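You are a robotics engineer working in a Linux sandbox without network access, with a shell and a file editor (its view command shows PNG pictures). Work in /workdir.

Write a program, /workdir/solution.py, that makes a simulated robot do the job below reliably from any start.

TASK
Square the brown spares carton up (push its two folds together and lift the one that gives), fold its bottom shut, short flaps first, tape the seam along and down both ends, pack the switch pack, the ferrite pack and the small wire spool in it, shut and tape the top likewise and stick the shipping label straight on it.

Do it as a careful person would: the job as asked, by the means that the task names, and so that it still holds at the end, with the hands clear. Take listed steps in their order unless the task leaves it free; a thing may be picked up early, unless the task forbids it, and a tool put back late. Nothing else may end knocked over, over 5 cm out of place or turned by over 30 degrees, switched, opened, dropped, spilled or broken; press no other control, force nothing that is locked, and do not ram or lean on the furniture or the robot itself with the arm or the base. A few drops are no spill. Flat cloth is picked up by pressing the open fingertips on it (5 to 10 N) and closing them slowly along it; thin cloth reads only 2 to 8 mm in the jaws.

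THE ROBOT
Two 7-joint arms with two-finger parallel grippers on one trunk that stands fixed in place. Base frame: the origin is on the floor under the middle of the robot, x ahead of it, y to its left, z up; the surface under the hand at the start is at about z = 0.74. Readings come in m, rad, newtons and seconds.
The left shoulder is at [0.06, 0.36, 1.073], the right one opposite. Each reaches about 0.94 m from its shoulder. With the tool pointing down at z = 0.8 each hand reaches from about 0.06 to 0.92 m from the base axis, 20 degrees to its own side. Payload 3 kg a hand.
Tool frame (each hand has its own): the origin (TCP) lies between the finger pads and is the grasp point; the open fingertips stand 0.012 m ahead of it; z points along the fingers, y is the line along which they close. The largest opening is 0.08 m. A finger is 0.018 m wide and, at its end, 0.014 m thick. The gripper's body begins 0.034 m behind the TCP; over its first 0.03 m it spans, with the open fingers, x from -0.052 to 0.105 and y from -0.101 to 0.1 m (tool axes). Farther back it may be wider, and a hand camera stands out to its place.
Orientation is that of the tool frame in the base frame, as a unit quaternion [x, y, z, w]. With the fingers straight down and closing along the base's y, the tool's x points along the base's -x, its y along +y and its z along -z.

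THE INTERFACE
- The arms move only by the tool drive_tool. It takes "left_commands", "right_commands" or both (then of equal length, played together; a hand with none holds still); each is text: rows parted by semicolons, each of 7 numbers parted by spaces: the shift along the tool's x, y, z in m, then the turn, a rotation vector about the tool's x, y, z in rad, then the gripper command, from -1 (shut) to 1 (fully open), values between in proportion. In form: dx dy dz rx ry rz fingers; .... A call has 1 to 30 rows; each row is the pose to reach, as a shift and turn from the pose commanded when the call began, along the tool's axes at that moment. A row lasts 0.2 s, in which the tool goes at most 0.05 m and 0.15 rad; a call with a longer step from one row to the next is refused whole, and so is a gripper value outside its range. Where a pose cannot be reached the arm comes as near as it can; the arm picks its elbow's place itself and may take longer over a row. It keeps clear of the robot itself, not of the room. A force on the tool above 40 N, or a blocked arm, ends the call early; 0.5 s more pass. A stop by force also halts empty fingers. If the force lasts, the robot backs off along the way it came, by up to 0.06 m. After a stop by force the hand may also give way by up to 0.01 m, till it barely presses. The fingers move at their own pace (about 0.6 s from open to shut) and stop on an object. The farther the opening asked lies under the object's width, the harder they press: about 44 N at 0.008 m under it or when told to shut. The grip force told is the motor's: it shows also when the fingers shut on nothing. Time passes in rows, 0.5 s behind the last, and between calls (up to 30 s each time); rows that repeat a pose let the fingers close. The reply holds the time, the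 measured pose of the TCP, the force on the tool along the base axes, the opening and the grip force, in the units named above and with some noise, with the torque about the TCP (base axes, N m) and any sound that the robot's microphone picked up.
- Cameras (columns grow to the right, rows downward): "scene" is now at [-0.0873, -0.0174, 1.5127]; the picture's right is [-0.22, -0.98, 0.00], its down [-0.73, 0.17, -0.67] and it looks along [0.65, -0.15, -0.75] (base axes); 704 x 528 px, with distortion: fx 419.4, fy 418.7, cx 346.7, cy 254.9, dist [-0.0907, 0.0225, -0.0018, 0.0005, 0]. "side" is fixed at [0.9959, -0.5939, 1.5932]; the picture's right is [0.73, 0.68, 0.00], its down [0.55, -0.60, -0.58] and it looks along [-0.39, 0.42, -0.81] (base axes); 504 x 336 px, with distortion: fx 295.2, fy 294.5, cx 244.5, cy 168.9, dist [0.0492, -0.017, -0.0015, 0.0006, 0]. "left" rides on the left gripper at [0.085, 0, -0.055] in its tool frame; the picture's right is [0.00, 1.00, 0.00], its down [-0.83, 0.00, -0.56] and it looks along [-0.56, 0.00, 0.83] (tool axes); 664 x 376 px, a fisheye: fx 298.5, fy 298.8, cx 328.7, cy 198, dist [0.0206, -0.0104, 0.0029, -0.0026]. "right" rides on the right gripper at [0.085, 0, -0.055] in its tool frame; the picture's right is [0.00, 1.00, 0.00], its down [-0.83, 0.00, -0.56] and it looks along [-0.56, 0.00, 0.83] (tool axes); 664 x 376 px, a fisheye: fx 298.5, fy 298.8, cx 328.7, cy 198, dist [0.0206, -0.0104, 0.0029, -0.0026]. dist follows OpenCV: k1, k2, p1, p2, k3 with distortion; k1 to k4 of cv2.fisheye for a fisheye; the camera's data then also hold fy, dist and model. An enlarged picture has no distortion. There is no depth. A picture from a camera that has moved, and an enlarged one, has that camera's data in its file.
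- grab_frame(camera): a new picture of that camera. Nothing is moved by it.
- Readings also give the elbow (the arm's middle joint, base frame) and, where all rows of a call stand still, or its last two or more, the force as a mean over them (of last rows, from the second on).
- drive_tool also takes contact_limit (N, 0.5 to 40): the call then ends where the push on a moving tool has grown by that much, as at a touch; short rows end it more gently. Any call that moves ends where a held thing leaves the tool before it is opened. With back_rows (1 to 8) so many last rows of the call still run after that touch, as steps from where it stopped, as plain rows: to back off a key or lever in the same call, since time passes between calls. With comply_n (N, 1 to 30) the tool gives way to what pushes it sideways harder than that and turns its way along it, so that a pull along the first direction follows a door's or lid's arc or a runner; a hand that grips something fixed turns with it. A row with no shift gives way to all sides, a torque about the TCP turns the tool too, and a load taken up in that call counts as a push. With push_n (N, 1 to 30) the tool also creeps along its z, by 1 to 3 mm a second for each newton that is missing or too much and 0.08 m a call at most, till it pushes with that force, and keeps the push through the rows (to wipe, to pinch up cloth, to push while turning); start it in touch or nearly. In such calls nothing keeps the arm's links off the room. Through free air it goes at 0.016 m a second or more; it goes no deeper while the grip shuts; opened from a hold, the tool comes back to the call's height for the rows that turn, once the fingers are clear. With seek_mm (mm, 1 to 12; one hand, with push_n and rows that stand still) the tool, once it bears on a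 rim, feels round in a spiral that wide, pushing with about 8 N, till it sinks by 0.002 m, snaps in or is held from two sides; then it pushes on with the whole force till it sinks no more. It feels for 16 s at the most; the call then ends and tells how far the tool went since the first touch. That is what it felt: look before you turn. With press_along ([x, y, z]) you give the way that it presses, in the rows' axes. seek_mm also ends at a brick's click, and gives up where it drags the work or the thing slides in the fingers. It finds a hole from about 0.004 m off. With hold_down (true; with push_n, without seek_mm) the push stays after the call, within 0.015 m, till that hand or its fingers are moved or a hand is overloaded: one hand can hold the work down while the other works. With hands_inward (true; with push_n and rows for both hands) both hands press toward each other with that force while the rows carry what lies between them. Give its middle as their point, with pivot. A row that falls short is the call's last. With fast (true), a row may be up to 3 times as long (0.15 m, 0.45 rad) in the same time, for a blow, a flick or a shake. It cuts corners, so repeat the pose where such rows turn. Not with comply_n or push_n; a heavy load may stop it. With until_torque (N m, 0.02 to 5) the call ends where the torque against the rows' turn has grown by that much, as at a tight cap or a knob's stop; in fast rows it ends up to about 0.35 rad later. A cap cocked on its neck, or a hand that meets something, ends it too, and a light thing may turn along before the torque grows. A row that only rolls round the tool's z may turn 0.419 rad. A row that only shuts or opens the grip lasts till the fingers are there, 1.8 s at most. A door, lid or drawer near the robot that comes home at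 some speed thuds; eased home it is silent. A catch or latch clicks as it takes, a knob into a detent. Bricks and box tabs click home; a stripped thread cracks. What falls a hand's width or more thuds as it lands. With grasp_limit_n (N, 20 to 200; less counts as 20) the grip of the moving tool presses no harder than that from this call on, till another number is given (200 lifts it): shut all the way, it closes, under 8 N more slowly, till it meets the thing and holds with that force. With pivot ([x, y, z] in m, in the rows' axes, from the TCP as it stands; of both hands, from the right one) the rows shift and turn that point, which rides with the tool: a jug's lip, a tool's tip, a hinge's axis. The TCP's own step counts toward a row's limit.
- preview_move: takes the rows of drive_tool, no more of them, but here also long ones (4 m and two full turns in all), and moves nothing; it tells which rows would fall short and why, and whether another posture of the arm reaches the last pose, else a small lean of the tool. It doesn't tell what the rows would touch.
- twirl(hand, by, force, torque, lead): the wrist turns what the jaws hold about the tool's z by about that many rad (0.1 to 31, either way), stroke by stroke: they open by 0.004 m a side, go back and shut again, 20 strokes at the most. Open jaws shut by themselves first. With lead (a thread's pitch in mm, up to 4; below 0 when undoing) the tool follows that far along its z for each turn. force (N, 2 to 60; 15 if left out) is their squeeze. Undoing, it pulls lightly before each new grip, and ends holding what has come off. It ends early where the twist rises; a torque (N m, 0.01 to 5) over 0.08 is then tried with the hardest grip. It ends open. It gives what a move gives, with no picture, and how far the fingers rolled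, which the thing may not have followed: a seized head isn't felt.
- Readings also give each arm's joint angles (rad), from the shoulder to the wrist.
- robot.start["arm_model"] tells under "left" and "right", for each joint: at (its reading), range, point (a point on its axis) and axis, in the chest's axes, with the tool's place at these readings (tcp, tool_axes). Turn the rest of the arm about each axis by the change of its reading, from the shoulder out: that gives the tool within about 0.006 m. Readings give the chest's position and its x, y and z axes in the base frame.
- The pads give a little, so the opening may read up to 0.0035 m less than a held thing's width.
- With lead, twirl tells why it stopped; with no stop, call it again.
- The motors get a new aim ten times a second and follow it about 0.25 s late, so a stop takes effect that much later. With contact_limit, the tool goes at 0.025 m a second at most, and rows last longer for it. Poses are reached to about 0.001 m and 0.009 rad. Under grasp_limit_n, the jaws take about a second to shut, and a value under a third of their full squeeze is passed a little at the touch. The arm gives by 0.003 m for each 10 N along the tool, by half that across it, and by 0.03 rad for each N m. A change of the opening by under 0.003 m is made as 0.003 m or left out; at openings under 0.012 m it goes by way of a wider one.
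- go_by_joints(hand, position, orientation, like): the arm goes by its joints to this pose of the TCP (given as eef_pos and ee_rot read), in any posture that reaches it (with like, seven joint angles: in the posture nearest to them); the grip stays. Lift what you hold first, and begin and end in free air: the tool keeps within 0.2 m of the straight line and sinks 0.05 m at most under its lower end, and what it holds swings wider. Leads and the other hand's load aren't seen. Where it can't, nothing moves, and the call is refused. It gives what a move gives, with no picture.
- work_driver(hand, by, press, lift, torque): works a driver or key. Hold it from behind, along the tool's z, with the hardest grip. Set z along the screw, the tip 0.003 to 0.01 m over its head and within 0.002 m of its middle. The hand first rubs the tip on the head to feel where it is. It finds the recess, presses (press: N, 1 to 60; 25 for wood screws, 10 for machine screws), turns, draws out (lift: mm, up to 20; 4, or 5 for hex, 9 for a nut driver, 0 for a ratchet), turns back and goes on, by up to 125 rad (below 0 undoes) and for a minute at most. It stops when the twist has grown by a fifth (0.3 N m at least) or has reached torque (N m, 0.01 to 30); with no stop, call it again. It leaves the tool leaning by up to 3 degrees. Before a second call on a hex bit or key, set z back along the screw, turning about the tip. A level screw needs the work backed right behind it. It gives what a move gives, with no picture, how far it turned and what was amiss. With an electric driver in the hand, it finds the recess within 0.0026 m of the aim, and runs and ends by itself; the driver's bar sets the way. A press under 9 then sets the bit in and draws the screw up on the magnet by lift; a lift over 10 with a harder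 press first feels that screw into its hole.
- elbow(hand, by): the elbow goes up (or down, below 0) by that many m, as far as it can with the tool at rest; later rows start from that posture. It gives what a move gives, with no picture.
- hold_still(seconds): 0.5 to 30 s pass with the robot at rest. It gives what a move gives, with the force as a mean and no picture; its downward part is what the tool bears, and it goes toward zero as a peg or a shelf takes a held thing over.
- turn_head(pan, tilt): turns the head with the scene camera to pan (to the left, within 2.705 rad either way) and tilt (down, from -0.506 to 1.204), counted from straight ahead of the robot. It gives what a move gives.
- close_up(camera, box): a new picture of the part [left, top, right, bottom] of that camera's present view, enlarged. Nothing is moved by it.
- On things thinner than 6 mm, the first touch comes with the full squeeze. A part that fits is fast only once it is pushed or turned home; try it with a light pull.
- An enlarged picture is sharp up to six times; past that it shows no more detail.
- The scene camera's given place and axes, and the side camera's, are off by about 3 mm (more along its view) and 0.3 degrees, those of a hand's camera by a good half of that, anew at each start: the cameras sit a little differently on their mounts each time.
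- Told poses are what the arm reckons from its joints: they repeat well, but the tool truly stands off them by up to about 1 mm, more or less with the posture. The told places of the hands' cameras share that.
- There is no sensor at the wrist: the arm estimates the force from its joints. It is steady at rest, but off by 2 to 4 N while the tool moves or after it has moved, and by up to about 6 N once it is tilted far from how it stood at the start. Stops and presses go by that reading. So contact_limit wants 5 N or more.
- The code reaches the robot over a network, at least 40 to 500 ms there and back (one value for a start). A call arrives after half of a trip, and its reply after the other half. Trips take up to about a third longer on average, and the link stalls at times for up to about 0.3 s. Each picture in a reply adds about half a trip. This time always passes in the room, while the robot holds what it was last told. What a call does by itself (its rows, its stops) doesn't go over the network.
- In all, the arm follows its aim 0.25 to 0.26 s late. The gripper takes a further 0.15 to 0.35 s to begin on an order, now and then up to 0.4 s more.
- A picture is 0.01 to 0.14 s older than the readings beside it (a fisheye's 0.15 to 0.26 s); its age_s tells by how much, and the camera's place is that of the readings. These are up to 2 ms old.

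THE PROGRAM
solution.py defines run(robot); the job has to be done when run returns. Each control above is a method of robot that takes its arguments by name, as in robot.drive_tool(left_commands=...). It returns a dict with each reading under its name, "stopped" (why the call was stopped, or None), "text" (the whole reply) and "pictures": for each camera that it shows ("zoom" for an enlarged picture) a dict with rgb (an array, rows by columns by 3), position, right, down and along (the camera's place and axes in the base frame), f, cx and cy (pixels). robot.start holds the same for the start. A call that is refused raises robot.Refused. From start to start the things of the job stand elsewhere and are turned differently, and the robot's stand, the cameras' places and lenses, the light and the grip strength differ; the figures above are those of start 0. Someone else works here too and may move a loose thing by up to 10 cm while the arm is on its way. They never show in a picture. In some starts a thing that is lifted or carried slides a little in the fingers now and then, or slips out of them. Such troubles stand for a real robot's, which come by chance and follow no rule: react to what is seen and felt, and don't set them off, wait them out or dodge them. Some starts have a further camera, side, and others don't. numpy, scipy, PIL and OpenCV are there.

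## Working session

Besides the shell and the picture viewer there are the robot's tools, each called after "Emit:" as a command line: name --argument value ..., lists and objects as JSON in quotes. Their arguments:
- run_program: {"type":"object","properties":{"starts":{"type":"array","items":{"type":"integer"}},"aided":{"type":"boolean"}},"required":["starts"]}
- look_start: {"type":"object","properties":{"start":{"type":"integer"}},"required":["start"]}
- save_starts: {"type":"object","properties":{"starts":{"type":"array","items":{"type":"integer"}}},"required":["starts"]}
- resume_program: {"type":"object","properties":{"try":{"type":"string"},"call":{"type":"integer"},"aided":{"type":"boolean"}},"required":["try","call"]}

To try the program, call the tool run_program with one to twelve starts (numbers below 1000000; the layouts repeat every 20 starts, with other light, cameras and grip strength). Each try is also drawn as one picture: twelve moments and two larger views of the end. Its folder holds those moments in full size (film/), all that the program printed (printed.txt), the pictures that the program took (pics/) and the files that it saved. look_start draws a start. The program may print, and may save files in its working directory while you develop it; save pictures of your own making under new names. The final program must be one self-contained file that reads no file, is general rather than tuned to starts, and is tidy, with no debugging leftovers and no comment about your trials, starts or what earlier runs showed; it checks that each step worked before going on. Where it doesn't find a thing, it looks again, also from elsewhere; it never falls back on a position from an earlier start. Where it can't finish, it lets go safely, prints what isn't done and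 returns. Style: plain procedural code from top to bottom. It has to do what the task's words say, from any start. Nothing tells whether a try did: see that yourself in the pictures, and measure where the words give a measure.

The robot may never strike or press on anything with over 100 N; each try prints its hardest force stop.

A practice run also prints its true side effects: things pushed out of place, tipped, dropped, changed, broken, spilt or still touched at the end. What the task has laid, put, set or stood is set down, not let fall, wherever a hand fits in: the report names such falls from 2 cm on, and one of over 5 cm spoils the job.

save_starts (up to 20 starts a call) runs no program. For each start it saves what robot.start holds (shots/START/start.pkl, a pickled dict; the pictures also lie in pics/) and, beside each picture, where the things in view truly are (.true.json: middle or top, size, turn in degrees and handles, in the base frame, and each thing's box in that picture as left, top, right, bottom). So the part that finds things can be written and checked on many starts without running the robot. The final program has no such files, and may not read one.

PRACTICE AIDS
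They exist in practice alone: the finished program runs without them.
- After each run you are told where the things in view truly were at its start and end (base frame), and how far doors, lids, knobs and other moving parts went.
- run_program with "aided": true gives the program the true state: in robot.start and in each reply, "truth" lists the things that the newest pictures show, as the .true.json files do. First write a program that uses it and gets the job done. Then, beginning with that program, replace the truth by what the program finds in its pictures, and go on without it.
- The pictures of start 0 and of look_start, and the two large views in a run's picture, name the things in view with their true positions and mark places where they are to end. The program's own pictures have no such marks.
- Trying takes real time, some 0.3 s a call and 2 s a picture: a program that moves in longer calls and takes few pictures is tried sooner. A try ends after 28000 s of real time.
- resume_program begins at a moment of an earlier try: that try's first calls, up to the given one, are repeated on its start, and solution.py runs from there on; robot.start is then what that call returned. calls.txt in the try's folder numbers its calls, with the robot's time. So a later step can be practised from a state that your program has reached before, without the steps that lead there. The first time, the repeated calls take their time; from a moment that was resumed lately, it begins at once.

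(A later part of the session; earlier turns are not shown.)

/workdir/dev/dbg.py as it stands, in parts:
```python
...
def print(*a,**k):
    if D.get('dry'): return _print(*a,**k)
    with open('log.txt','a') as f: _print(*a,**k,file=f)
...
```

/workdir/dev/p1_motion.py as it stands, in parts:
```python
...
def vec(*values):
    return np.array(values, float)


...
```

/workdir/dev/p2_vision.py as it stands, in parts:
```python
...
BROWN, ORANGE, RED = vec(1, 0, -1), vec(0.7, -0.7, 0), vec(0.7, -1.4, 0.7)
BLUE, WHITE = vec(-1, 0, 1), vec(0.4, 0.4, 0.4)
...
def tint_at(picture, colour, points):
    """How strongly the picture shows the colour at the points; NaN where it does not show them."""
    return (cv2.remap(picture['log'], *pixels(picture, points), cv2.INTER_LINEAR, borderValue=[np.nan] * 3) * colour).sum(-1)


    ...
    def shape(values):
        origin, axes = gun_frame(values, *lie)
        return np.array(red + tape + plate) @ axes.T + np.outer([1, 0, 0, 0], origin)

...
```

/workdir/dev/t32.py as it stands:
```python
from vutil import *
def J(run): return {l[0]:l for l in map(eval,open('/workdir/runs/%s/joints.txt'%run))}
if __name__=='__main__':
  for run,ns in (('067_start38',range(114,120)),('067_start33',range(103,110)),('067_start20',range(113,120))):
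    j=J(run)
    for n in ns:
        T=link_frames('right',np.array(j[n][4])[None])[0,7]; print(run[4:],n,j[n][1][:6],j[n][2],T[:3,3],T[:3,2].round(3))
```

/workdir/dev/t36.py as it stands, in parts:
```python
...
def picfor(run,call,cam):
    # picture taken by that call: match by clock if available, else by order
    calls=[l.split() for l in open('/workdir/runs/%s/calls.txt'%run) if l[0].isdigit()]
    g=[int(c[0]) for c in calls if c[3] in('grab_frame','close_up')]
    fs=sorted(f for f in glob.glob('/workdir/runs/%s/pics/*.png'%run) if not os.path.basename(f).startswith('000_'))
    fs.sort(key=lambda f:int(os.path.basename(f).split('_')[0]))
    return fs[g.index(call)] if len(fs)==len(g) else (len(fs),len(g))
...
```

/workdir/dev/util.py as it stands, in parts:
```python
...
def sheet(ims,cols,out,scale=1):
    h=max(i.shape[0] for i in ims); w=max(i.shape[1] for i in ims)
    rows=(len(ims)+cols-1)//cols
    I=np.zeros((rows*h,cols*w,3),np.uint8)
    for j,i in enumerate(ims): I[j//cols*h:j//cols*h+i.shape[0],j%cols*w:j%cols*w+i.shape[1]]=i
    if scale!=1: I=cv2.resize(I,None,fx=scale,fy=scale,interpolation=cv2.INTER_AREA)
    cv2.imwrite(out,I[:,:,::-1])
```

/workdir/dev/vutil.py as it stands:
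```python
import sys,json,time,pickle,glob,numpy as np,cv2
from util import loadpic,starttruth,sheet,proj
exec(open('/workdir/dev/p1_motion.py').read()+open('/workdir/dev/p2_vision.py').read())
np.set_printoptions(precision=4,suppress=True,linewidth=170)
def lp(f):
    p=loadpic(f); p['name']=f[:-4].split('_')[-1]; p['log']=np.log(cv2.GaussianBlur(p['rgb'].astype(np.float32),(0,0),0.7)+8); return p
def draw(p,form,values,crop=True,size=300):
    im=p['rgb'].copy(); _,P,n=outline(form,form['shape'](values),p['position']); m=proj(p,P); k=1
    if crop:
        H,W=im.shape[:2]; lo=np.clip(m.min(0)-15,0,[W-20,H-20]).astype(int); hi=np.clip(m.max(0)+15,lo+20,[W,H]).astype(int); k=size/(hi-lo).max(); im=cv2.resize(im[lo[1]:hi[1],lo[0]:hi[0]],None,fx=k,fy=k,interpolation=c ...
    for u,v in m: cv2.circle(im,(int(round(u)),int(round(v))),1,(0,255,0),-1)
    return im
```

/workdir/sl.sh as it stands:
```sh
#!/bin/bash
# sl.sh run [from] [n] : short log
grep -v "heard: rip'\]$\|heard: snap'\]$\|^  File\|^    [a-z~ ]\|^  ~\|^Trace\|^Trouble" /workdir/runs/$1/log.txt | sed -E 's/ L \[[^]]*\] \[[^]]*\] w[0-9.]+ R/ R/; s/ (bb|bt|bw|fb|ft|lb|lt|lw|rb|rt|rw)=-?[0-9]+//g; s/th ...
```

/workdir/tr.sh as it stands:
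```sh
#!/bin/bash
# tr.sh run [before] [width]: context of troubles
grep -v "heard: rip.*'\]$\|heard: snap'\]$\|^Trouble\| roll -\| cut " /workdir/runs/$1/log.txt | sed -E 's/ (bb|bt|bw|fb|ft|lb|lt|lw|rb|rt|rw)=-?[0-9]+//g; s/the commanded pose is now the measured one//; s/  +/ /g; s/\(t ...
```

View /workdir/runs/081_start66/film.png

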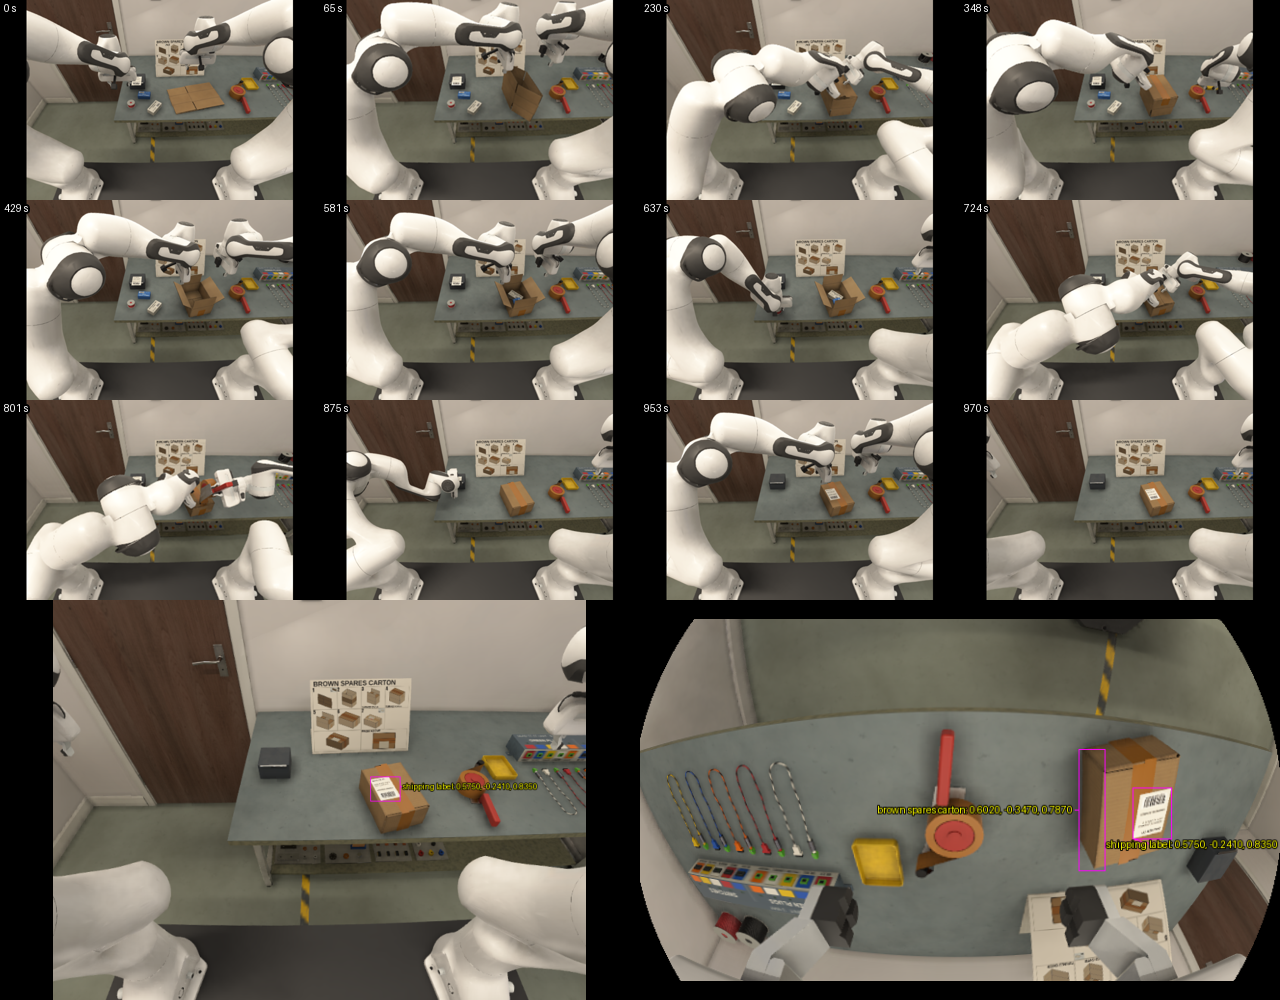

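```bash
cd /workdir; for s in 79 63; do echo "=== $s"; ./tr.sh 081_start$s 6 | head -34; done; echo == 60; ./sl.sh 081_start60 1 400 200 | sed -n '/STEP 5/,/STEP 6/p' | head -22
```

```text
=== 79
 #158 handle 5.5 -0.0061 grip 28
== put_gun_back #158 t=301
 see#166 tape gun/0 r q0.93 (0.543 -0.557) -3 0 ERR 1.1 2.4 0.0 0.0 [t1:0.45 t3:0.37]
 plan? tape_is_whole 0.17 
 >>#170 ['left hand out of reach, approached as far as the arm can: row 20 (row 20: the arm would meet the other arm; short by 0.011 m and 0.0 rad)']
 bring:388 < tape_is_whole:714 < shut:1304
#171 TROUBLE  (out of reach) t=332 L [ 0.3698 -0.2547 0.9772] [-1.6 -0.2 -0.7] w0.0800 R [ 0.6338 -0.2871 0.9768] [ 0.3 -0.2 2.4] w0.0800 ([0.529, -0.346, 0.861], 22.0, 90)
== let_go #171 t=332
 see#184 standing/0 lrs q0.89 (0.503 -0.274) 22 88 85 85 84 86 ERR -0.4 -0.5 -0.0 0.1 -4.7 -4.6 -6.2 -4.2 [s0:0.88 s0:0.82]
 plan? tape_is_whole 0.26 
 call:102 < call:1603 < by_joints:370 < bring:387 < tape_is_whole:714 < shut:1294
#186 TROUBLE a move was refused (it found no way there; nothing moved) t=359 L [ 0.4577 -0.1644 1.0969] [-2.7 -1.3 -1.1] w0.0800 R [ 0.4783 -0.3257 1.1474] [ 0.5 -1.4 -0.1] w0.0800 ([0.529, -0.346, 0.861], 22.0, 90)
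== let_go #186 t=359
 see#199 standing/0 lrs q0.89 (0.503 -0.274) 22 88 86 85 82 87 ERR -0.6 -0.3 -0.1 0.1 -4.3 -4.8 -8.0 -3.7 [s0:0.87 s0:0.82]
 plan? tape_is_whole 0.26 
 call:102 < call:1603 < by_joints:370 < bring:387 < tape_is_whole:714 < shut:1294
#201 TROUBLE a move was refused (it found no way there; nothing moved) t=384 L [ 0.4578 -0.1632 1.0973] [-2.2 -2.3 1.6] w0.0800 R [ 0.4791 -0.3252 1.1477] [-0.9 -0.8 0.2] w0.0800 ([0.529, -0.346, 0.861], 22.0, 90)
== let_go #201 t=384
 see#214 standing/0 lrs q0.88 (0.503 -0.274) 22 88 87 86 85 86 ERR -0.6 -0.1 -0.2 0.1 -3.5 -4.4 -5.8 -4.0 [s0:0.88 s0:0.81]
 plan? tape_is_whole 0.24 
 call:102 < call:1603 < by_joints:370 < bring:387 < tape_is_whole:714 < shut:1294
#216 TROUBLE a move was refused (it found no way there; nothing moved) t=408 L [ 0.4578 -0.1622 1.0975] [-1.9 -0.7 0.7] w0.0800 R [ 0.4787 -0.3252 1.1486] [-0.7 -0.9 0.7] w0.0800 ([0.529, -0.346, 0.861], 22.0, 90)
== let_go #216 t=408
 see#229 standing/0 lrs q0.89 (0.502 -0.274) 22 88 87 85 84 86 ERR -1.3 -0.4 -0.2 0.1 -3.2 -4.7 -6.3 -4.1 [s0:0.88 s0:0.81]
 plan? tape_is_whole 0.24 
 call:102 < call:1603 < by_joints:370 < bring:387 < tape_is_whole:714 < shut:1294
#231 TROUBLE a move was refused (it found no way there; nothing moved) t=430 L [ 0.458 -0.1623 1.0974] [-2.8 -0.1 0. ] w0.0800 R [ 0.4786 -0.3248 1.1483] [-1. -1. -0.7] w0.0800 ([0.529, -0.346, 0.861], 22.0, 90)
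=== 63
 see#306 standing/0 rs q0.86 (0.504 -0.263) 25 92 88 88 88 88 ERR 0.8 -0.4 0.5 -0.3 -1.7 -1.8 -1.7 -1.7 [s0:0.75]
== lay_tape #306 t=672
 see#308 tape gun/0 r q0.93 (0.522 -0.595) -14 0 ERR -2.3 1.7 0.6 0.0 [t1:0.39 t2:0.33]
 see#310 tape gun/0 r q0.86 (0.523 -0.596) -14 0 ERR -1.5 1.2 0.6 0.0 [t1:0.36 t2:0.15]
 >>#315 ['stopped in row 12 (right hand): the held thing left the tool; ']
 lay_tape:1258 < shut:1301
#316 TROUBLE  (stopped in row 12 (right hand): the held thing left the tool; ) t=692 L [ 0.4609 -0.2848 0.849 ] [-0.3 -0.6 8.7] w0.0796 R [ 0.531 -0.4938 1.0028] [ 1.3 -1.5 1.5] w0.0000 ([0.537, -0.332, 0.787], -156.0, 90)
--
 #420 handle 7.6 -0.0051 grip 26
== put_gun_back #420 t=916
 see#428 tape gun/0 r q0.93 (0.525 -0.592) -13 0 ERR -2.1 1.1 0.5 0.0 [t1:0.44 t3:0.34]
 plan? tape_is_whole 0.17 
 >>#432 ['left hand out of reach, approached as far as the arm can: row 18 (row 18: the arm would meet the other arm; short by 0.01 m and 0.0 rad)']
 bring:388 < tape_is_whole:714 < shut:1304
#433 TROUBLE  (out of reach) t=950 L [ 0.372 -0.2025 0.9012] [-0.6 -0.4 0.5] w0.0796 R [ 0.6336 -0.3145 0.9012] [ 1. -2.1 -0.8] w0.0800 ([0.535, -0.332, 0.787], -156.0, 90)
== 60
STEP 5 packing the ferrite pack #242
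 see#243 ferrite pack/1 s q0.98 (0.603 -0.035) 20 ERR 0.9 -1.0 -3.1 [f0:0.50]
 see#247 ferrite pack/1 l q1.00 (0.602 -0.033) 23 ERR -0.1 0.7 0.1 [f0:0.82 f2:0.62]
== draw_clear ferrite pack #247 t=537
 plan? draw_clear 0.10 
 see#258 ferrite pack/1 l q1.00 (0.699 -0.036) 22 ERR 0.5 1.2 -0.3 [f1:0.00 f3:0.00]
 see#260 ferrite pack/1 l q1.00 (0.698 -0.036) 22 ERR -0.1 1.2 0.0 [f0:0.82 f2:0.55]
 pack:1415
#261 TROUBLE the hand has no room at the ferrite pack t=574 R [ 0.3997 -0.6001 1.1501] [ 1.1 -1.1 -1.5] w0.0799 ([0.581, -0.347, 0.787], -172.0, 90)
== let_go #261 t=574
 see#274 standing/0 lrs q0.88 (0.566 -0.271) 8 92 1 -2 -55 -55 ERR -1.1 0.0 -0.2 0.2 -0.2 -0.2 -1.3 -0.5 
 #274 inside ferrite pack 0
 see#275 ferrite pack/1 s q1.00 (0.697 -0.035) 20 ERR -0.6 2.0 -1.5 [f0:0.59 f0:0.32]
 see#279 ferrite pack/1 l q1.00 (0.698 -0.036) 22 ERR 0.3 1.3 0.1 [f0:0.82 f2:0.63]
== draw_clear ferrite pack #279 t=610
 plan? draw_clear 0.12 
 see#290 ferrite pack/1 l q1.00 (0.674 -0.077) 22 ERR 0.1 1.4 -0.6 [f0:0.82 f2:0.63]
 see#292 ferrite pack/1 l q1.00 (0.674 -0.077) 23 ERR 0.2 1.3 -0.5 [f0:0.78 f2:0.53]
#296 gripped t=656 R [ 0.3999 -0.6 1.1501] [-1.3 -3. -1.7] w0.0799 ([0.581, -0.347, 0.787], -172.0, 90)
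#301 inside t=665 R [ 0.3999 -0.5998 1.1501] [ 0.1 -3.4 0. ] w0.0799 None
 see#307 standing/0 lrs q0.86 (0.567 -0.272) 8 92 1 -1 -55 -55 ERR -0.7 -0.4 -0.2 -0.0 -0.2 0.4 -1.2 -0.2 
 #307 inside ferrite pack 430
```

```bash
cd /workdir; for s in 75 77 78; do echo "=== $s"; ./tr.sh 081_start$s 5 200| head -34; done; echo == 73; ./sl.sh 081_start73 1 400 200 | sed -n '/STEP 8/,/let_go/p' | head -22
```

```text
=== 75
#124 gun upright t=263 L [ 0.5247 -0.1649 0.9229] [-0.5 -1.4 19. ] w0.0799 R [ 0.7458 -0.1112 1.121 ] [ 1.7 -1.1 -2.5] w0.0218 GUN ([0.758, -0.089, 1.092], -172.0, 90, [[0.746, -0.091, 1.186]])
 #134 pressed 0.0126 [ 2.3 -0.9 4.9]
#141 along 0.0058 t=302 L [ 0.5208 -0.0973 0.9233] [-0.5 -0.4 18.7] w0.0799 R [ 0.4189 -0.1722 1.0802] [ 2. -1.3 11.2] w0.0225 ([0.582, -0.23, 0.861], 11.0, 90)
#152 taped t=321 L [ 0.5209 -0.0972 0.9232] [ 1.4 0.6 19.6] w0.0799 R [ 0.3415 -0.1863 1.0199] [ 1.1 -0.6 -1.1] w0.0220 ([0.582, -0.23, 0.861], 11.0, 90)
 see_handle:747 < see_gun_in_hand:1109 < lay_tape:1283 < shut:1301
#154 TROUBLE the tape gun does not sit in the jaws t=321 L [ 0.5209 -0.0972 0.9232] [ 1.4 0.6 19.6] w0.0799 R [ 0.3415 -0.1863 1.0199] [ 1.1 -0.6 -1.1] w0.0220 GUN ([0.371, -0.165, 1.008], -1.0, 84, [
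=== 77
 see#108 standing/0 rs q0.65 (0.592 -0.244) 5 88 88 88 88 89 ERR 1.6 -2.6 -0.9 0.4 -1.7 -1.7 -1.6 -1.4 [s0:0.58]
== lay_tape #108 t=215
 see#112 tape gun/0 r q0.88 (0.687 -0.535) -2 0 ERR -1.6 -0.6 0.7 0.0 [t1:0.47 t3:0.36]
 see#114 tape gun/0 r q0.90 (0.688 -0.534) -2 0 ERR -0.6 -0.4 0.7 0.0 [t1:0.38 t3:0.23]
 see_handle:747 < see_gun_in_hand:1109 < lay_tape:1259 < shut:1301
#121 TROUBLE the tape gun does not sit in the jaws t=241 L [ 0.5462 -0.2483 0.9237] [-3. 3.2 8.6] w0.0798 R [ 0.7713 -0.2199 1.1199] [-3.1 0.3 -5.7] w0.0218 GUN ([0.785, -0.201, 1.087], -174.0, 90, [[
--
 see#258 switch pack/0 s q0.96 (0.520 0.050) 104 ERR 4.3 -1.5 -0.1 [s0:0.25 s1:0.28]
 see#262 switch pack/0 r q1.00 (0.518 0.048) 104 ERR 2.2 -2.8 -0.5 [s2:0.72 s1:0.70]
 see#263 switch pack/0 r q1.00 (0.518 0.048) 103 ERR 2.0 -3.0 -0.5 [s2:0.72 s1:0.72]
 see#265 switch pack/0 r q1.00 (0.518 0.049) 103 ERR 0.0 46.5 -0.5 [s1:0.93 s2:0.59]
 take_hold:201 < pack:1419
#269 TROUBLE the switch pack is not in the jaws t=545 L [0.401 0.5992 1.15 ] [-1.1 2.2 -0.6] w0.0798 R [0.5183 0.0485 0.776 ] [-0.7 -1.3 0.8] w0.0000 ([0.594, -0.306, 0.787], -176.0, 90)
--
 see#387 standing/0 rs q0.71 (0.593 -0.235) 7 92 88 88 88 88 ERR 3.5 -2.6 -0.6 -0.2 -1.7 -1.7 -1.9 -1.6 [s0:0.62]
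== lay_tape #387 t=761
 see#391 tape gun/0 r q0.89 (0.686 -0.533) -1 0 ERR -1.7 -0.1 0.9 0.0 [t3:0.43 t1:0.42]
 see#393 tape gun/0 r q0.88 (0.687 -0.533) -1 0 ERR -0.6 0.2 0.8 0.0 [t3:0.42 t1:0.39]
 see_handle:747 < see_gun_in_hand:1109 < lay_tape:1259 < shut:1301
#400 TROUBLE the tape gun does not sit in the jaws t=787 L [ 0.5467 -0.2359 0.8494] [-3.3 -0.6 8.2] w0.0800 R [ 0.7707 -0.2044 1.0431] [-4. -1.1 -4.8] w0.0218 GUN ([0.783, -0.18, 1.014], 170.0, 91, [[
=== 78
 see#206 switch pack/0 s q0.99 (0.507 0.008) 58 ERR 3.7 2.8 -0.1 [s0:0.32 s1:0.24]
 see#210 switch pack/0 r q1.00 (0.503 0.006) 58 ERR 0.2 0.9 -0.1 [s1:1.00 s2:0.72]
 see#211 switch pack/0 r q1.00 (0.503 0.006) 58 ERR 0.1 0.9 -0.1 [s1:1.00 s2:0.73]
 see#213 switch pack/0 r q1.00 (0.503 0.006) 58 ERR -0.1 1.1 0.0 [s1:1.00 s2:0.80]
 take_hold:201 < pack:1419
#217 TROUBLE the switch pack is not in the jaws t=476 L [0.3999 0.6003 1.1505] [ 0.4 3. -1.2] w0.0794 R [0.5028 0.0057 0.776 ] [0.1 1.7 0.5] w0.0000 ([0.565, -0.346, 0.787], -166.0, 90)
--
#387 taped t=828 L [ 0.492 -0.2242 0.8495] [ 2.4 2.4 18. ] w0.0801 R [ 0.3251 -0.3373 0.9439] [ 3.2 -2.7 -7.8] w0.0224 ([0.574, -0.346, 0.787], -162.0, 90)
 #388 handle 7.3 -0.0058 grip 23
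== put_gun_back #388 t=828
 >>#391 ['heard: thud', 'stopped in row 20 (right hand): the force on the tool passed its limit at 40 N ; ']
 put_gun_back:1129 < shut:1302
#392 TROUBLE  (stopped in row 20 (right hand): the force on the tool passed its limit at 40 N ; ) t=839 L [ 0.4915 -0.2244 0.8499] [2. 1.1 1.9] w0.0801 R [ 0.6454 -0.6688 0.8351] [-0.6 -0.3 0.8] w0.01
== let_go #392 t=839
== put_gun_back #393 t=841
 see#399 tape gun/0 r q0.84 (0.747 -0.653) 25 0 ERR 0.3 0.4 0.3 0.0 [t0:0.58 t2:0.21]
 put_gun_back:1136 < let_go:1528
#400 TROUBLE the tape gun does not lie as it lay t=851 L [ 0.4917 -0.2242 0.85 ] [1.4 2.3 0.4] w0.0801 R [ 0.6439 -0.6665 0.8843] [-1.5 -1.6 1. ] w0.0438 GUN ([0.717, -0.677, 0.769], 25.0, 0, [[0.639,
== 73
STEP 8 sticking the label on #353
== lay_label #353 t=632
 plan? lay_label 0.13 
 see#359 shipping label/0 l q0.95 (0.742 0.254) 6 ERR 0.8 2.4 -0.4 
#363 label pinched t=656 R [ 0.4001 -0.5999 1.1497] [ 0.1 -0.2 0.1] w0.0800 ([0.611, -0.175, 0.787], -172.0, 90)
#368 label over carton t=662 R [ 0.4 -0.5999 1.1497] [-0.1 -0.1 -0.4] w0.0800 ([0.611, -0.175, 0.787], -172.0, 90)
 see#377 standing/0 lrs q0.85 (0.601 -0.099) 8 91 90 90 88 89 ERR 1.7 -0.1 -0.1 0.4 0.1 0.1 -2.5 -1.4 
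 see#379 stuck label/0 lr q0.29 (0.632 -0.033) 8 ERR 87.6 -44.3 0.3 [s0:0.28]
 stick_label:1500
#380 TROUBLE the label does not show on the carton t=677 R [ 0.6175 -0.216 1.0212] [-0.7 0.7 -0.4] w0.0800 ([0.611, -0.175, 0.787], -172.0, 90)
== let_go #380 t=677
```

```bash
cd /workdir; cat dev/t36.py; ls runs/081_start73/pics | tail -75 | head -22 | tr '\n' ' '; sed -n '358,380p' runs/081_start73/calls.txt | tr '\n' ';'
```

```text
from t32 import *
import os,re
def picfor(run,call,cam):
    # picture taken by that call: match by clock if available, else by order
    calls=[l.split() for l in open('/workdir/runs/%s/calls.txt'%run) if l[0].isdigit()]
    g=[int(c[0]) for c in calls if c[3] in('grab_frame','close_up')]
    fs=sorted(f for f in glob.glob('/workdir/runs/%s/pics/*.png'%run) if not os.path.basename(f).startswith('000_'))
    fs.sort(key=lambda f:int(os.path.basename(f).split('_')[0]))
    return fs[g.index(call)] if len(fs)==len(g) else (len(fs),len(g))
if __name__=='__main__':
    L=[(41,122),(42,117),(43,196),(50,106),(51,115),(59,125)]
    ims=[]
    for s,c in L:
        f=picfor('074_start%d'%s,c,'right'); print(s,f)
        if isinstance(f,str):
            i=cv2.imread(f)[:,:,::-1].copy(); cv2.putText(i,str(s),(5,22),0,0.8,(255,255,0),2); ims.append(i)
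    if ims: sheet(ims,3,'/workdir/pics/a.png',0.7)
396_scene.png 397_side.json 397_side.png 398_zoom.json 398_zoom.png 405_left.json 405_left.png 406_right.json 406_right.png 407_scene.json 407_scene.png 408_left.json 408_left.png 409_right.json 409_right.png 410_scene.json 410_scene.png 421_left.json 421_left.png 422_right.json 422_right.png 423_scene.json 358 649.3 s drive_tool;359 649.3 s grab_frame;360 651.1 s drive_tool;361 652.7 s drive_tool;362 655.9 s drive_tool;363 655.9 s grab_frame;364 658.5 s drive_tool;365 662.4 s drive_tool;366 662.5 s grab_frame;367 662.5 s grab_frame;368 662.6 s close_up;369 664.0 s drive_tool;370 667.8 s drive_tool;371 669.0 s drive_tool;372 671.1 s drive_tool;373 672.9 s drive_tool;374 677.4 s drive_tool;375 677.4 s grab_frame;376 677.5 s grab_frame;377 677.6 s grab_frame;378 677.9 s grab_frame;379 678.0 s grab_frame;380 678.1 s grab_frame;
```

```bash
cd /workdir/dev; cat > pv.py <<'E'
# pv.py cols scale run:call run:call ... -> /workdir/pics/a.png
import sys
from t36 import *
ims=[]
for a in sys.argv[3:]:
    r,c=a.split(':'); r=r if 'start' in r else r.replace('_','_start')
    for c in c.split(','):
        f=picfor(r,int(c),0); i=cv2.imread(f)[:,:,::-1].copy(); i=cv2.resize(i,None,fx=376/i.shape[0],fy=376/i.shape[0]); cv2.putText(i,'%s #%s'%(r[-2:],c),(5,22),0,0.7,(255,255,0),2); ims.append(i)
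sheet(ims,int(sys.argv[1]),'/workdir/pics/a.png',float(sys.argv[2]))
E
python3 pv.py 3 0.75 081_73:359,368,375 081_75:153 081_77:120,399
```

```text
(no output)
```

View /workdir/pics/a.png

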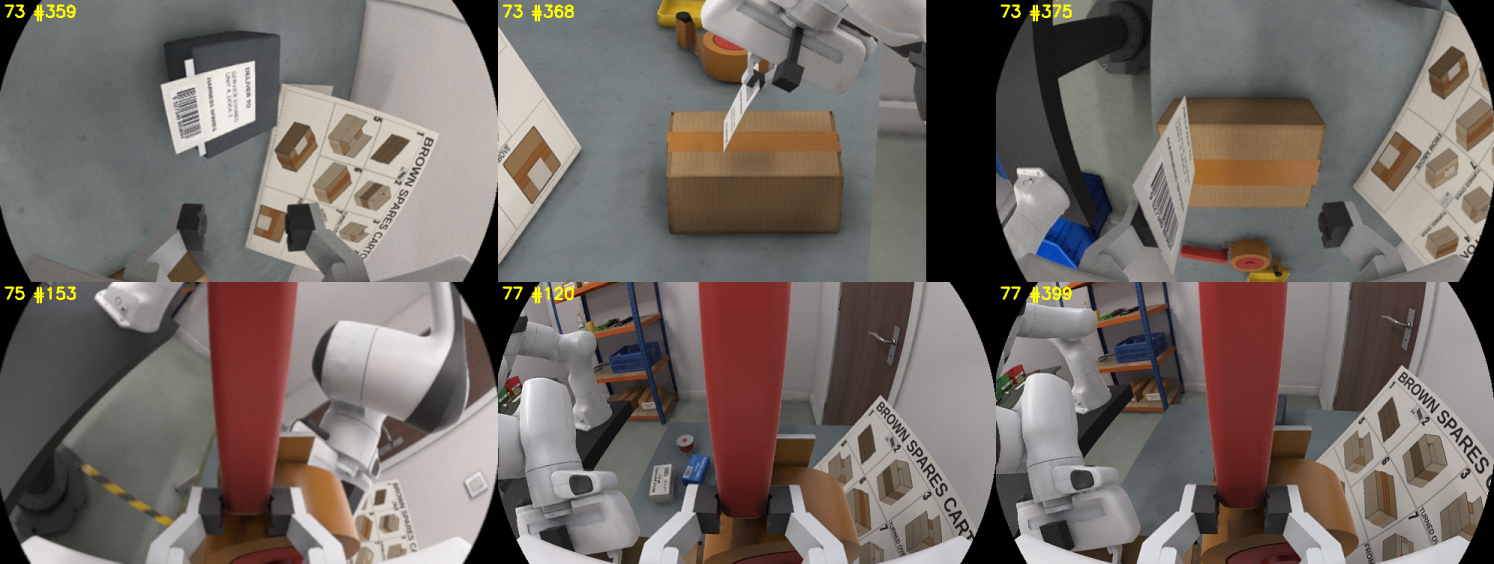

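```bash
cd /workdir/dev; grep -n "tape gun/\|handle\|TROUBLE" ../runs/081_start78/log.txt | cut -c1-330 | sed -E 's/ (bb|bt|bw|fb|ft|lb|lt|lw|rb|rt|rw)=-?[0-9]+//g' | head -22; grep -h "handle" ../runs/081_start*/log.txt | grep grip | awk '{print $3,$4,$6}' | tr '\n' ';'; python3 pv.py 3 0.75 081_78:388,392,399
```

```text
3:  see#2 tape gun/0 s q0.82 (0.719 -0.638) 5 0  [t0:0.81]
40:  see#117 tape gun/0 r q0.94 (0.711 -0.635) 5 0 ERR 1.8 1.3 0.4 0.0 [t1:0.45 t2:0.40]
41:  see#119 tape gun/0 r q0.91 (0.712 -0.635) 5 0 ERR 2.5 1.2 0.3 0.0 [t1:0.38 t2:0.19]
42:  #125 handle 5.3 -0.0066 grip 23
76:  #161 handle 5.0 -0.0060 grip 23
78:  see#169 tape gun/0 r q0.93 (0.710 -0.633) 6 0 ERR 0.2 1.4 1.0 0.0 [t1:0.47 t3:0.32]
95:#217 TROUBLE the switch pack is not in the jaws t=476 L [0.3999 0.6003 1.1505] [ 0.4  3.  -1.2] w0.0794 R [0.5028 0.0057 0.776 ] [0.1 1.7 0.5] w0.0000 ([0.565, -0.346, 0.787], -166.0, 90)
140:  see#346 tape gun/0 r q0.94 (0.710 -0.634) 6 0 ERR 0.4 0.9 0.9 0.0 [t1:0.47 t2:0.33]
141:  see#348 tape gun/0 r q0.91 (0.711 -0.634) 6 0 ERR 1.0 1.2 0.9 0.0 [t3:0.50 t1:0.43]
142:  #354 handle 5.8 -0.0072 grip 23
175:  #388 handle 7.3 -0.0058 grip 23
179:#392 TROUBLE a move ended early (stopped in row 20 (right hand): the force on the tool passed its limit at 40 N (the readings are from after the stop); the commanded pose is now the measured one) t=839 L [ 0.4915 -0.2244  0.8499] [2.  1.1 1.9] w0.0801 R [ 0.6454 -0.6688  0.8351] [-0.6 -0.3  0.8] w0.0125 ([0.574, -0.346, 0.78
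183:  see#399 tape gun/0 r q0.84 (0.747 -0.653) 25 0 ERR 0.3 0.4 0.3 0.0 [t0:0.58 t2:0.21]
185:#400 TROUBLE the tape gun does not lie as it lay t=851 L [ 0.4917 -0.2242  0.85  ] [1.4 2.3 0.4] w0.0801 R [ 0.6439 -0.6665  0.8843] [-1.5 -1.6  1. ] w0.0438 GUN ([0.717, -0.677, 0.769], 25.0, 0, [[0.639, -0.733, 0.769]])
190:  see#418 tape gun/0 s q0.82 (0.755 -0.655) 25 0  [t1:0.50 t3:0.47]
193:  see#420 tape gun/0 r q0.93 (0.747 -0.652) 26 0 ERR -0.1 1.6 0.7 0.0 [t1:0.48 t2:0.41]
194:  see#422 tape gun/0 r q0.89 (0.747 -0.651) 26 0 ERR 0.3 1.8 0.6 0.0 [t1:0.33 t3:0.23]
196:  see#433 tape gun/0 r q0.94 (0.710 -0.632) 7 0 ERR 0.9 1.2 0.8 0.0 [t1:0.50 t2:0.36]
4.7 -0.0092 27;4.4 -0.0076 27;4.4 -0.0094 27;5.1 -0.0078 27;6.3 -0.0061 26;6.4 -0.0051 26;6.4 -0.0056 26;7.6 -0.0051 26;4.4 -0.0061 24;4.5 -0.0031 24;4.6 -0.0053 24;6.2 -0.0035 24;4.2 -0.0065 43;5.1 -0.0037 43;4.2 -0.0067 43;5.6 -0.0043 43;5.7 -0.0084 22;5.4 -0.0077 22;6.1 -0.0094 22;8.4 -0.0081 22;4.7 -0.0114 44;5.3 -0.0093 44;4.8 -0.0100 44;5.4 -0.0087 44;4.6 -0.0098 30;4.9 -0.0078 31;4.4 -0.0096 31;5.3 -0.0079 31;13.5 -0.0078 32;4.2 -0.0062 32;5.1 -0.0037 32;5.1 -0.0059 36;5.7 -0.0045 36;4.5 -0.0075 36;5.5 -0.0060 36;5.3 -0.0066 23;5.0 -0.0060 23;5.8 -0.0072 23;7.3 -0.0058 23;5.3 -0.0076 28;5.5 -0.0061 28;
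```

View /workdir/pics/a.png

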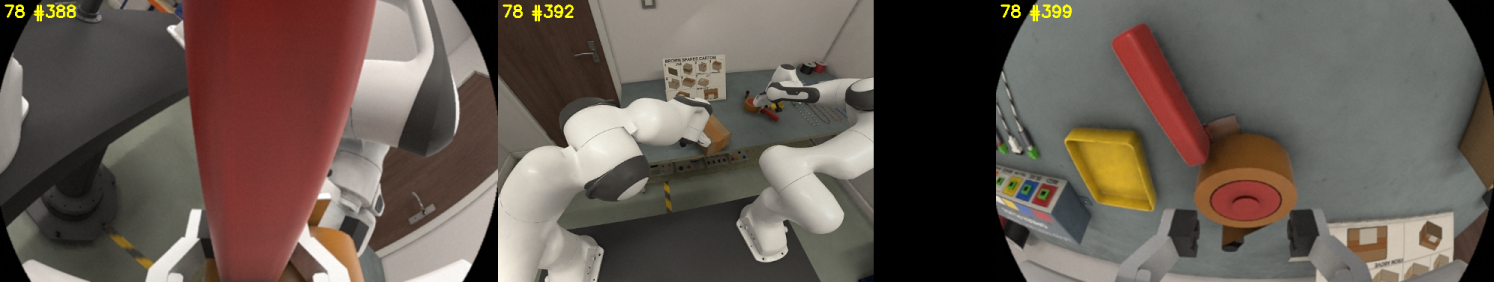

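```bash
cd /workdir/dev; cat t32.py | head -20; cat > t39.py <<'E'
from t36 import *
import re
L=[]
for run in sorted(glob.glob('/workdir/runs/08[01]_start*')+glob.glob('/workdir/runs/077_start*')):
    r=os.path.basename(run)
    if 'RESUME' in open(run+'/log.txt').read()[:20] or r.startswith('077'): continue
    for l in open(run+'/log.txt'):
        m=re.match(r'\s+#(\d+) handle (\S+) (\S+)',l)
        if m: L.append((r,int(m[1]),m[2],m[3]))
        m=re.match(r'#(\d+) TROUBLE the tape gun does not sit',l)
        if m: L.append((r,int(m[1])-1,'x','x'))
import json
def hp(f):
    p=lp(f); A=np.array([p[k] for k in('right','down','along')]).T
    C=np.array([[0,1,0],[-0.83,0,-0.56],[-0.56,0,0.83]]); C=(C/np.linalg.norm(C,axis=1)[:,None]).T
    axes=A@C.T; return p,(p['position']-axes@vec(0.085,0,-0.055),axes)
if __name__=='__main__':
  ims=[]
  for r,c,t,d in L:
    f=picfor(r,c,0); p,(point,axes)=hp(f)
    m=np.array([(x,0,-0.022) for x in np.arange(0.014,0.07,0.002)])
    b=np.exp(tint_at(p,WHITE/1.2,m[:,None]@axes.T+point)[:,0]); red=tint_at(p,RED,m[:,None]@axes.T+point)[:,0]
    if t in('x','13.5') or c<125: print(r,c,t,d,'bright',b[::4].round(),'red',red[::4].round(1),'mean',p['rgb'].mean().round())
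    if t=='13.5': ims.append(p['rgb'])
  fs=sorted(glob.glob('/workdir/runs/077_start51/pics/*right.png')); print([os.path.basename(f) for f in fs[:6]])
  for f in fs[3:5]:
    p,(point,axes)=hp(f); b=np.exp(tint_at(p,WHITE/1.2,m[:,None]@axes.T+point)[:,0]); red=tint_at(p,RED,m[:,None]@axes.T+point)[:,0]; print(f[-14:],b[::4].round(),red[::4].round(1),p['rgb'].mean()); ims.append(p['rgb'])
  sheet(ims,3,'/workdir/pics/a.png',0.75)
E
python3 t39.py
```

```text
from vutil import *
def J(run): return {l[0]:l for l in map(eval,open('/workdir/runs/%s/joints.txt'%run))}
if __name__=='__main__':
  for run,ns in (('067_start38',range(114,120)),('067_start33',range(103,110)),('067_start20',range(113,120))):
    j=J(run)
    for n in ns:
        T=link_frames('right',np.array(j[n][4])[None])[0,7]; print(run[4:],n,j[n][1][:6],j[n][2],T[:3,3],T[:3,2].round(3))
081_start63 124 6.3 -0.0061 bright [70. 73. 74. 70. 67. 68. 67. 62.] red [0.4 0.4 0.4 0.4 0.4 0.5 0.5 0.5] mean 99.0
081_start65 111 4.2 -0.0065 bright [59. 63. 67. 64. 62. 62. 61. 57.] red [0.4 0.4 0.4 0.5 0.5 0.5 0.5 0.5] mean 90.0
081_start73 108 4.7 -0.0114 bright [79. 82. 78. 77. 75. 76. 74. 69.] red [0.4 0.4 0.4 0.4 0.4 0.5 0.5 0.5] mean 99.0
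081_start74 112 4.6 -0.0098 bright [62. 67. 66. 68. 69. 69. 65. 63.] red [0.4 0.4 0.4 0.4 0.5 0.5 0.4 0.5] mean 85.0
081_start75 122 13.5 -0.0078 bright [49. 41. 40. 37. 40. 50. 58. 62.] red [-0.   0.   0.   0.3  0.6  0.6  0.6  0.6] mean 90.0
081_start75 153 x x bright [58. 50. 35. 52. 51. 60. 72. 74.] red [-0.  -0.1 -0.2  0.3  0.6  0.6  0.6  0.6] mean 111.0
081_start77 120 x x bright [57. 40. 40. 39. 45. 55. 66. 71.] red [-0.  -0.   0.   0.5  0.6  0.6  0.6  0.6] mean 103.0
081_start77 399 x x bright [56. 55. 43. 41. 42. 53. 62. 69.] red [ 0.4 -0.  -0.  -0.   0.5  0.6  0.6  0.5] mean 104.0
081_start79 124 5.3 -0.0076 bright [71. 74. 75. 73. 71. 72. 70. 67.] red [0.4 0.4 0.4 0.4 0.5 0.5 0.5 0.5] mean 102.0
['134_right.png', '136_right.png', '143_right.png', '182_right.png', '191_right.png', '197_right.png']
/182_right.png [84. 83. 78. 71. 15. 12. 13. 13.] [0.2 0.3 0.3 0.4 0.4 0.5 0.4 0.5] 47.08381664957703
/191_right.png [169. 134. 132. 128. 118.  96. 114. 100.] [ 0.  -0.  -0.  -0.  -0.   0.5 -0.2  0.5] 107.02116310988636
```

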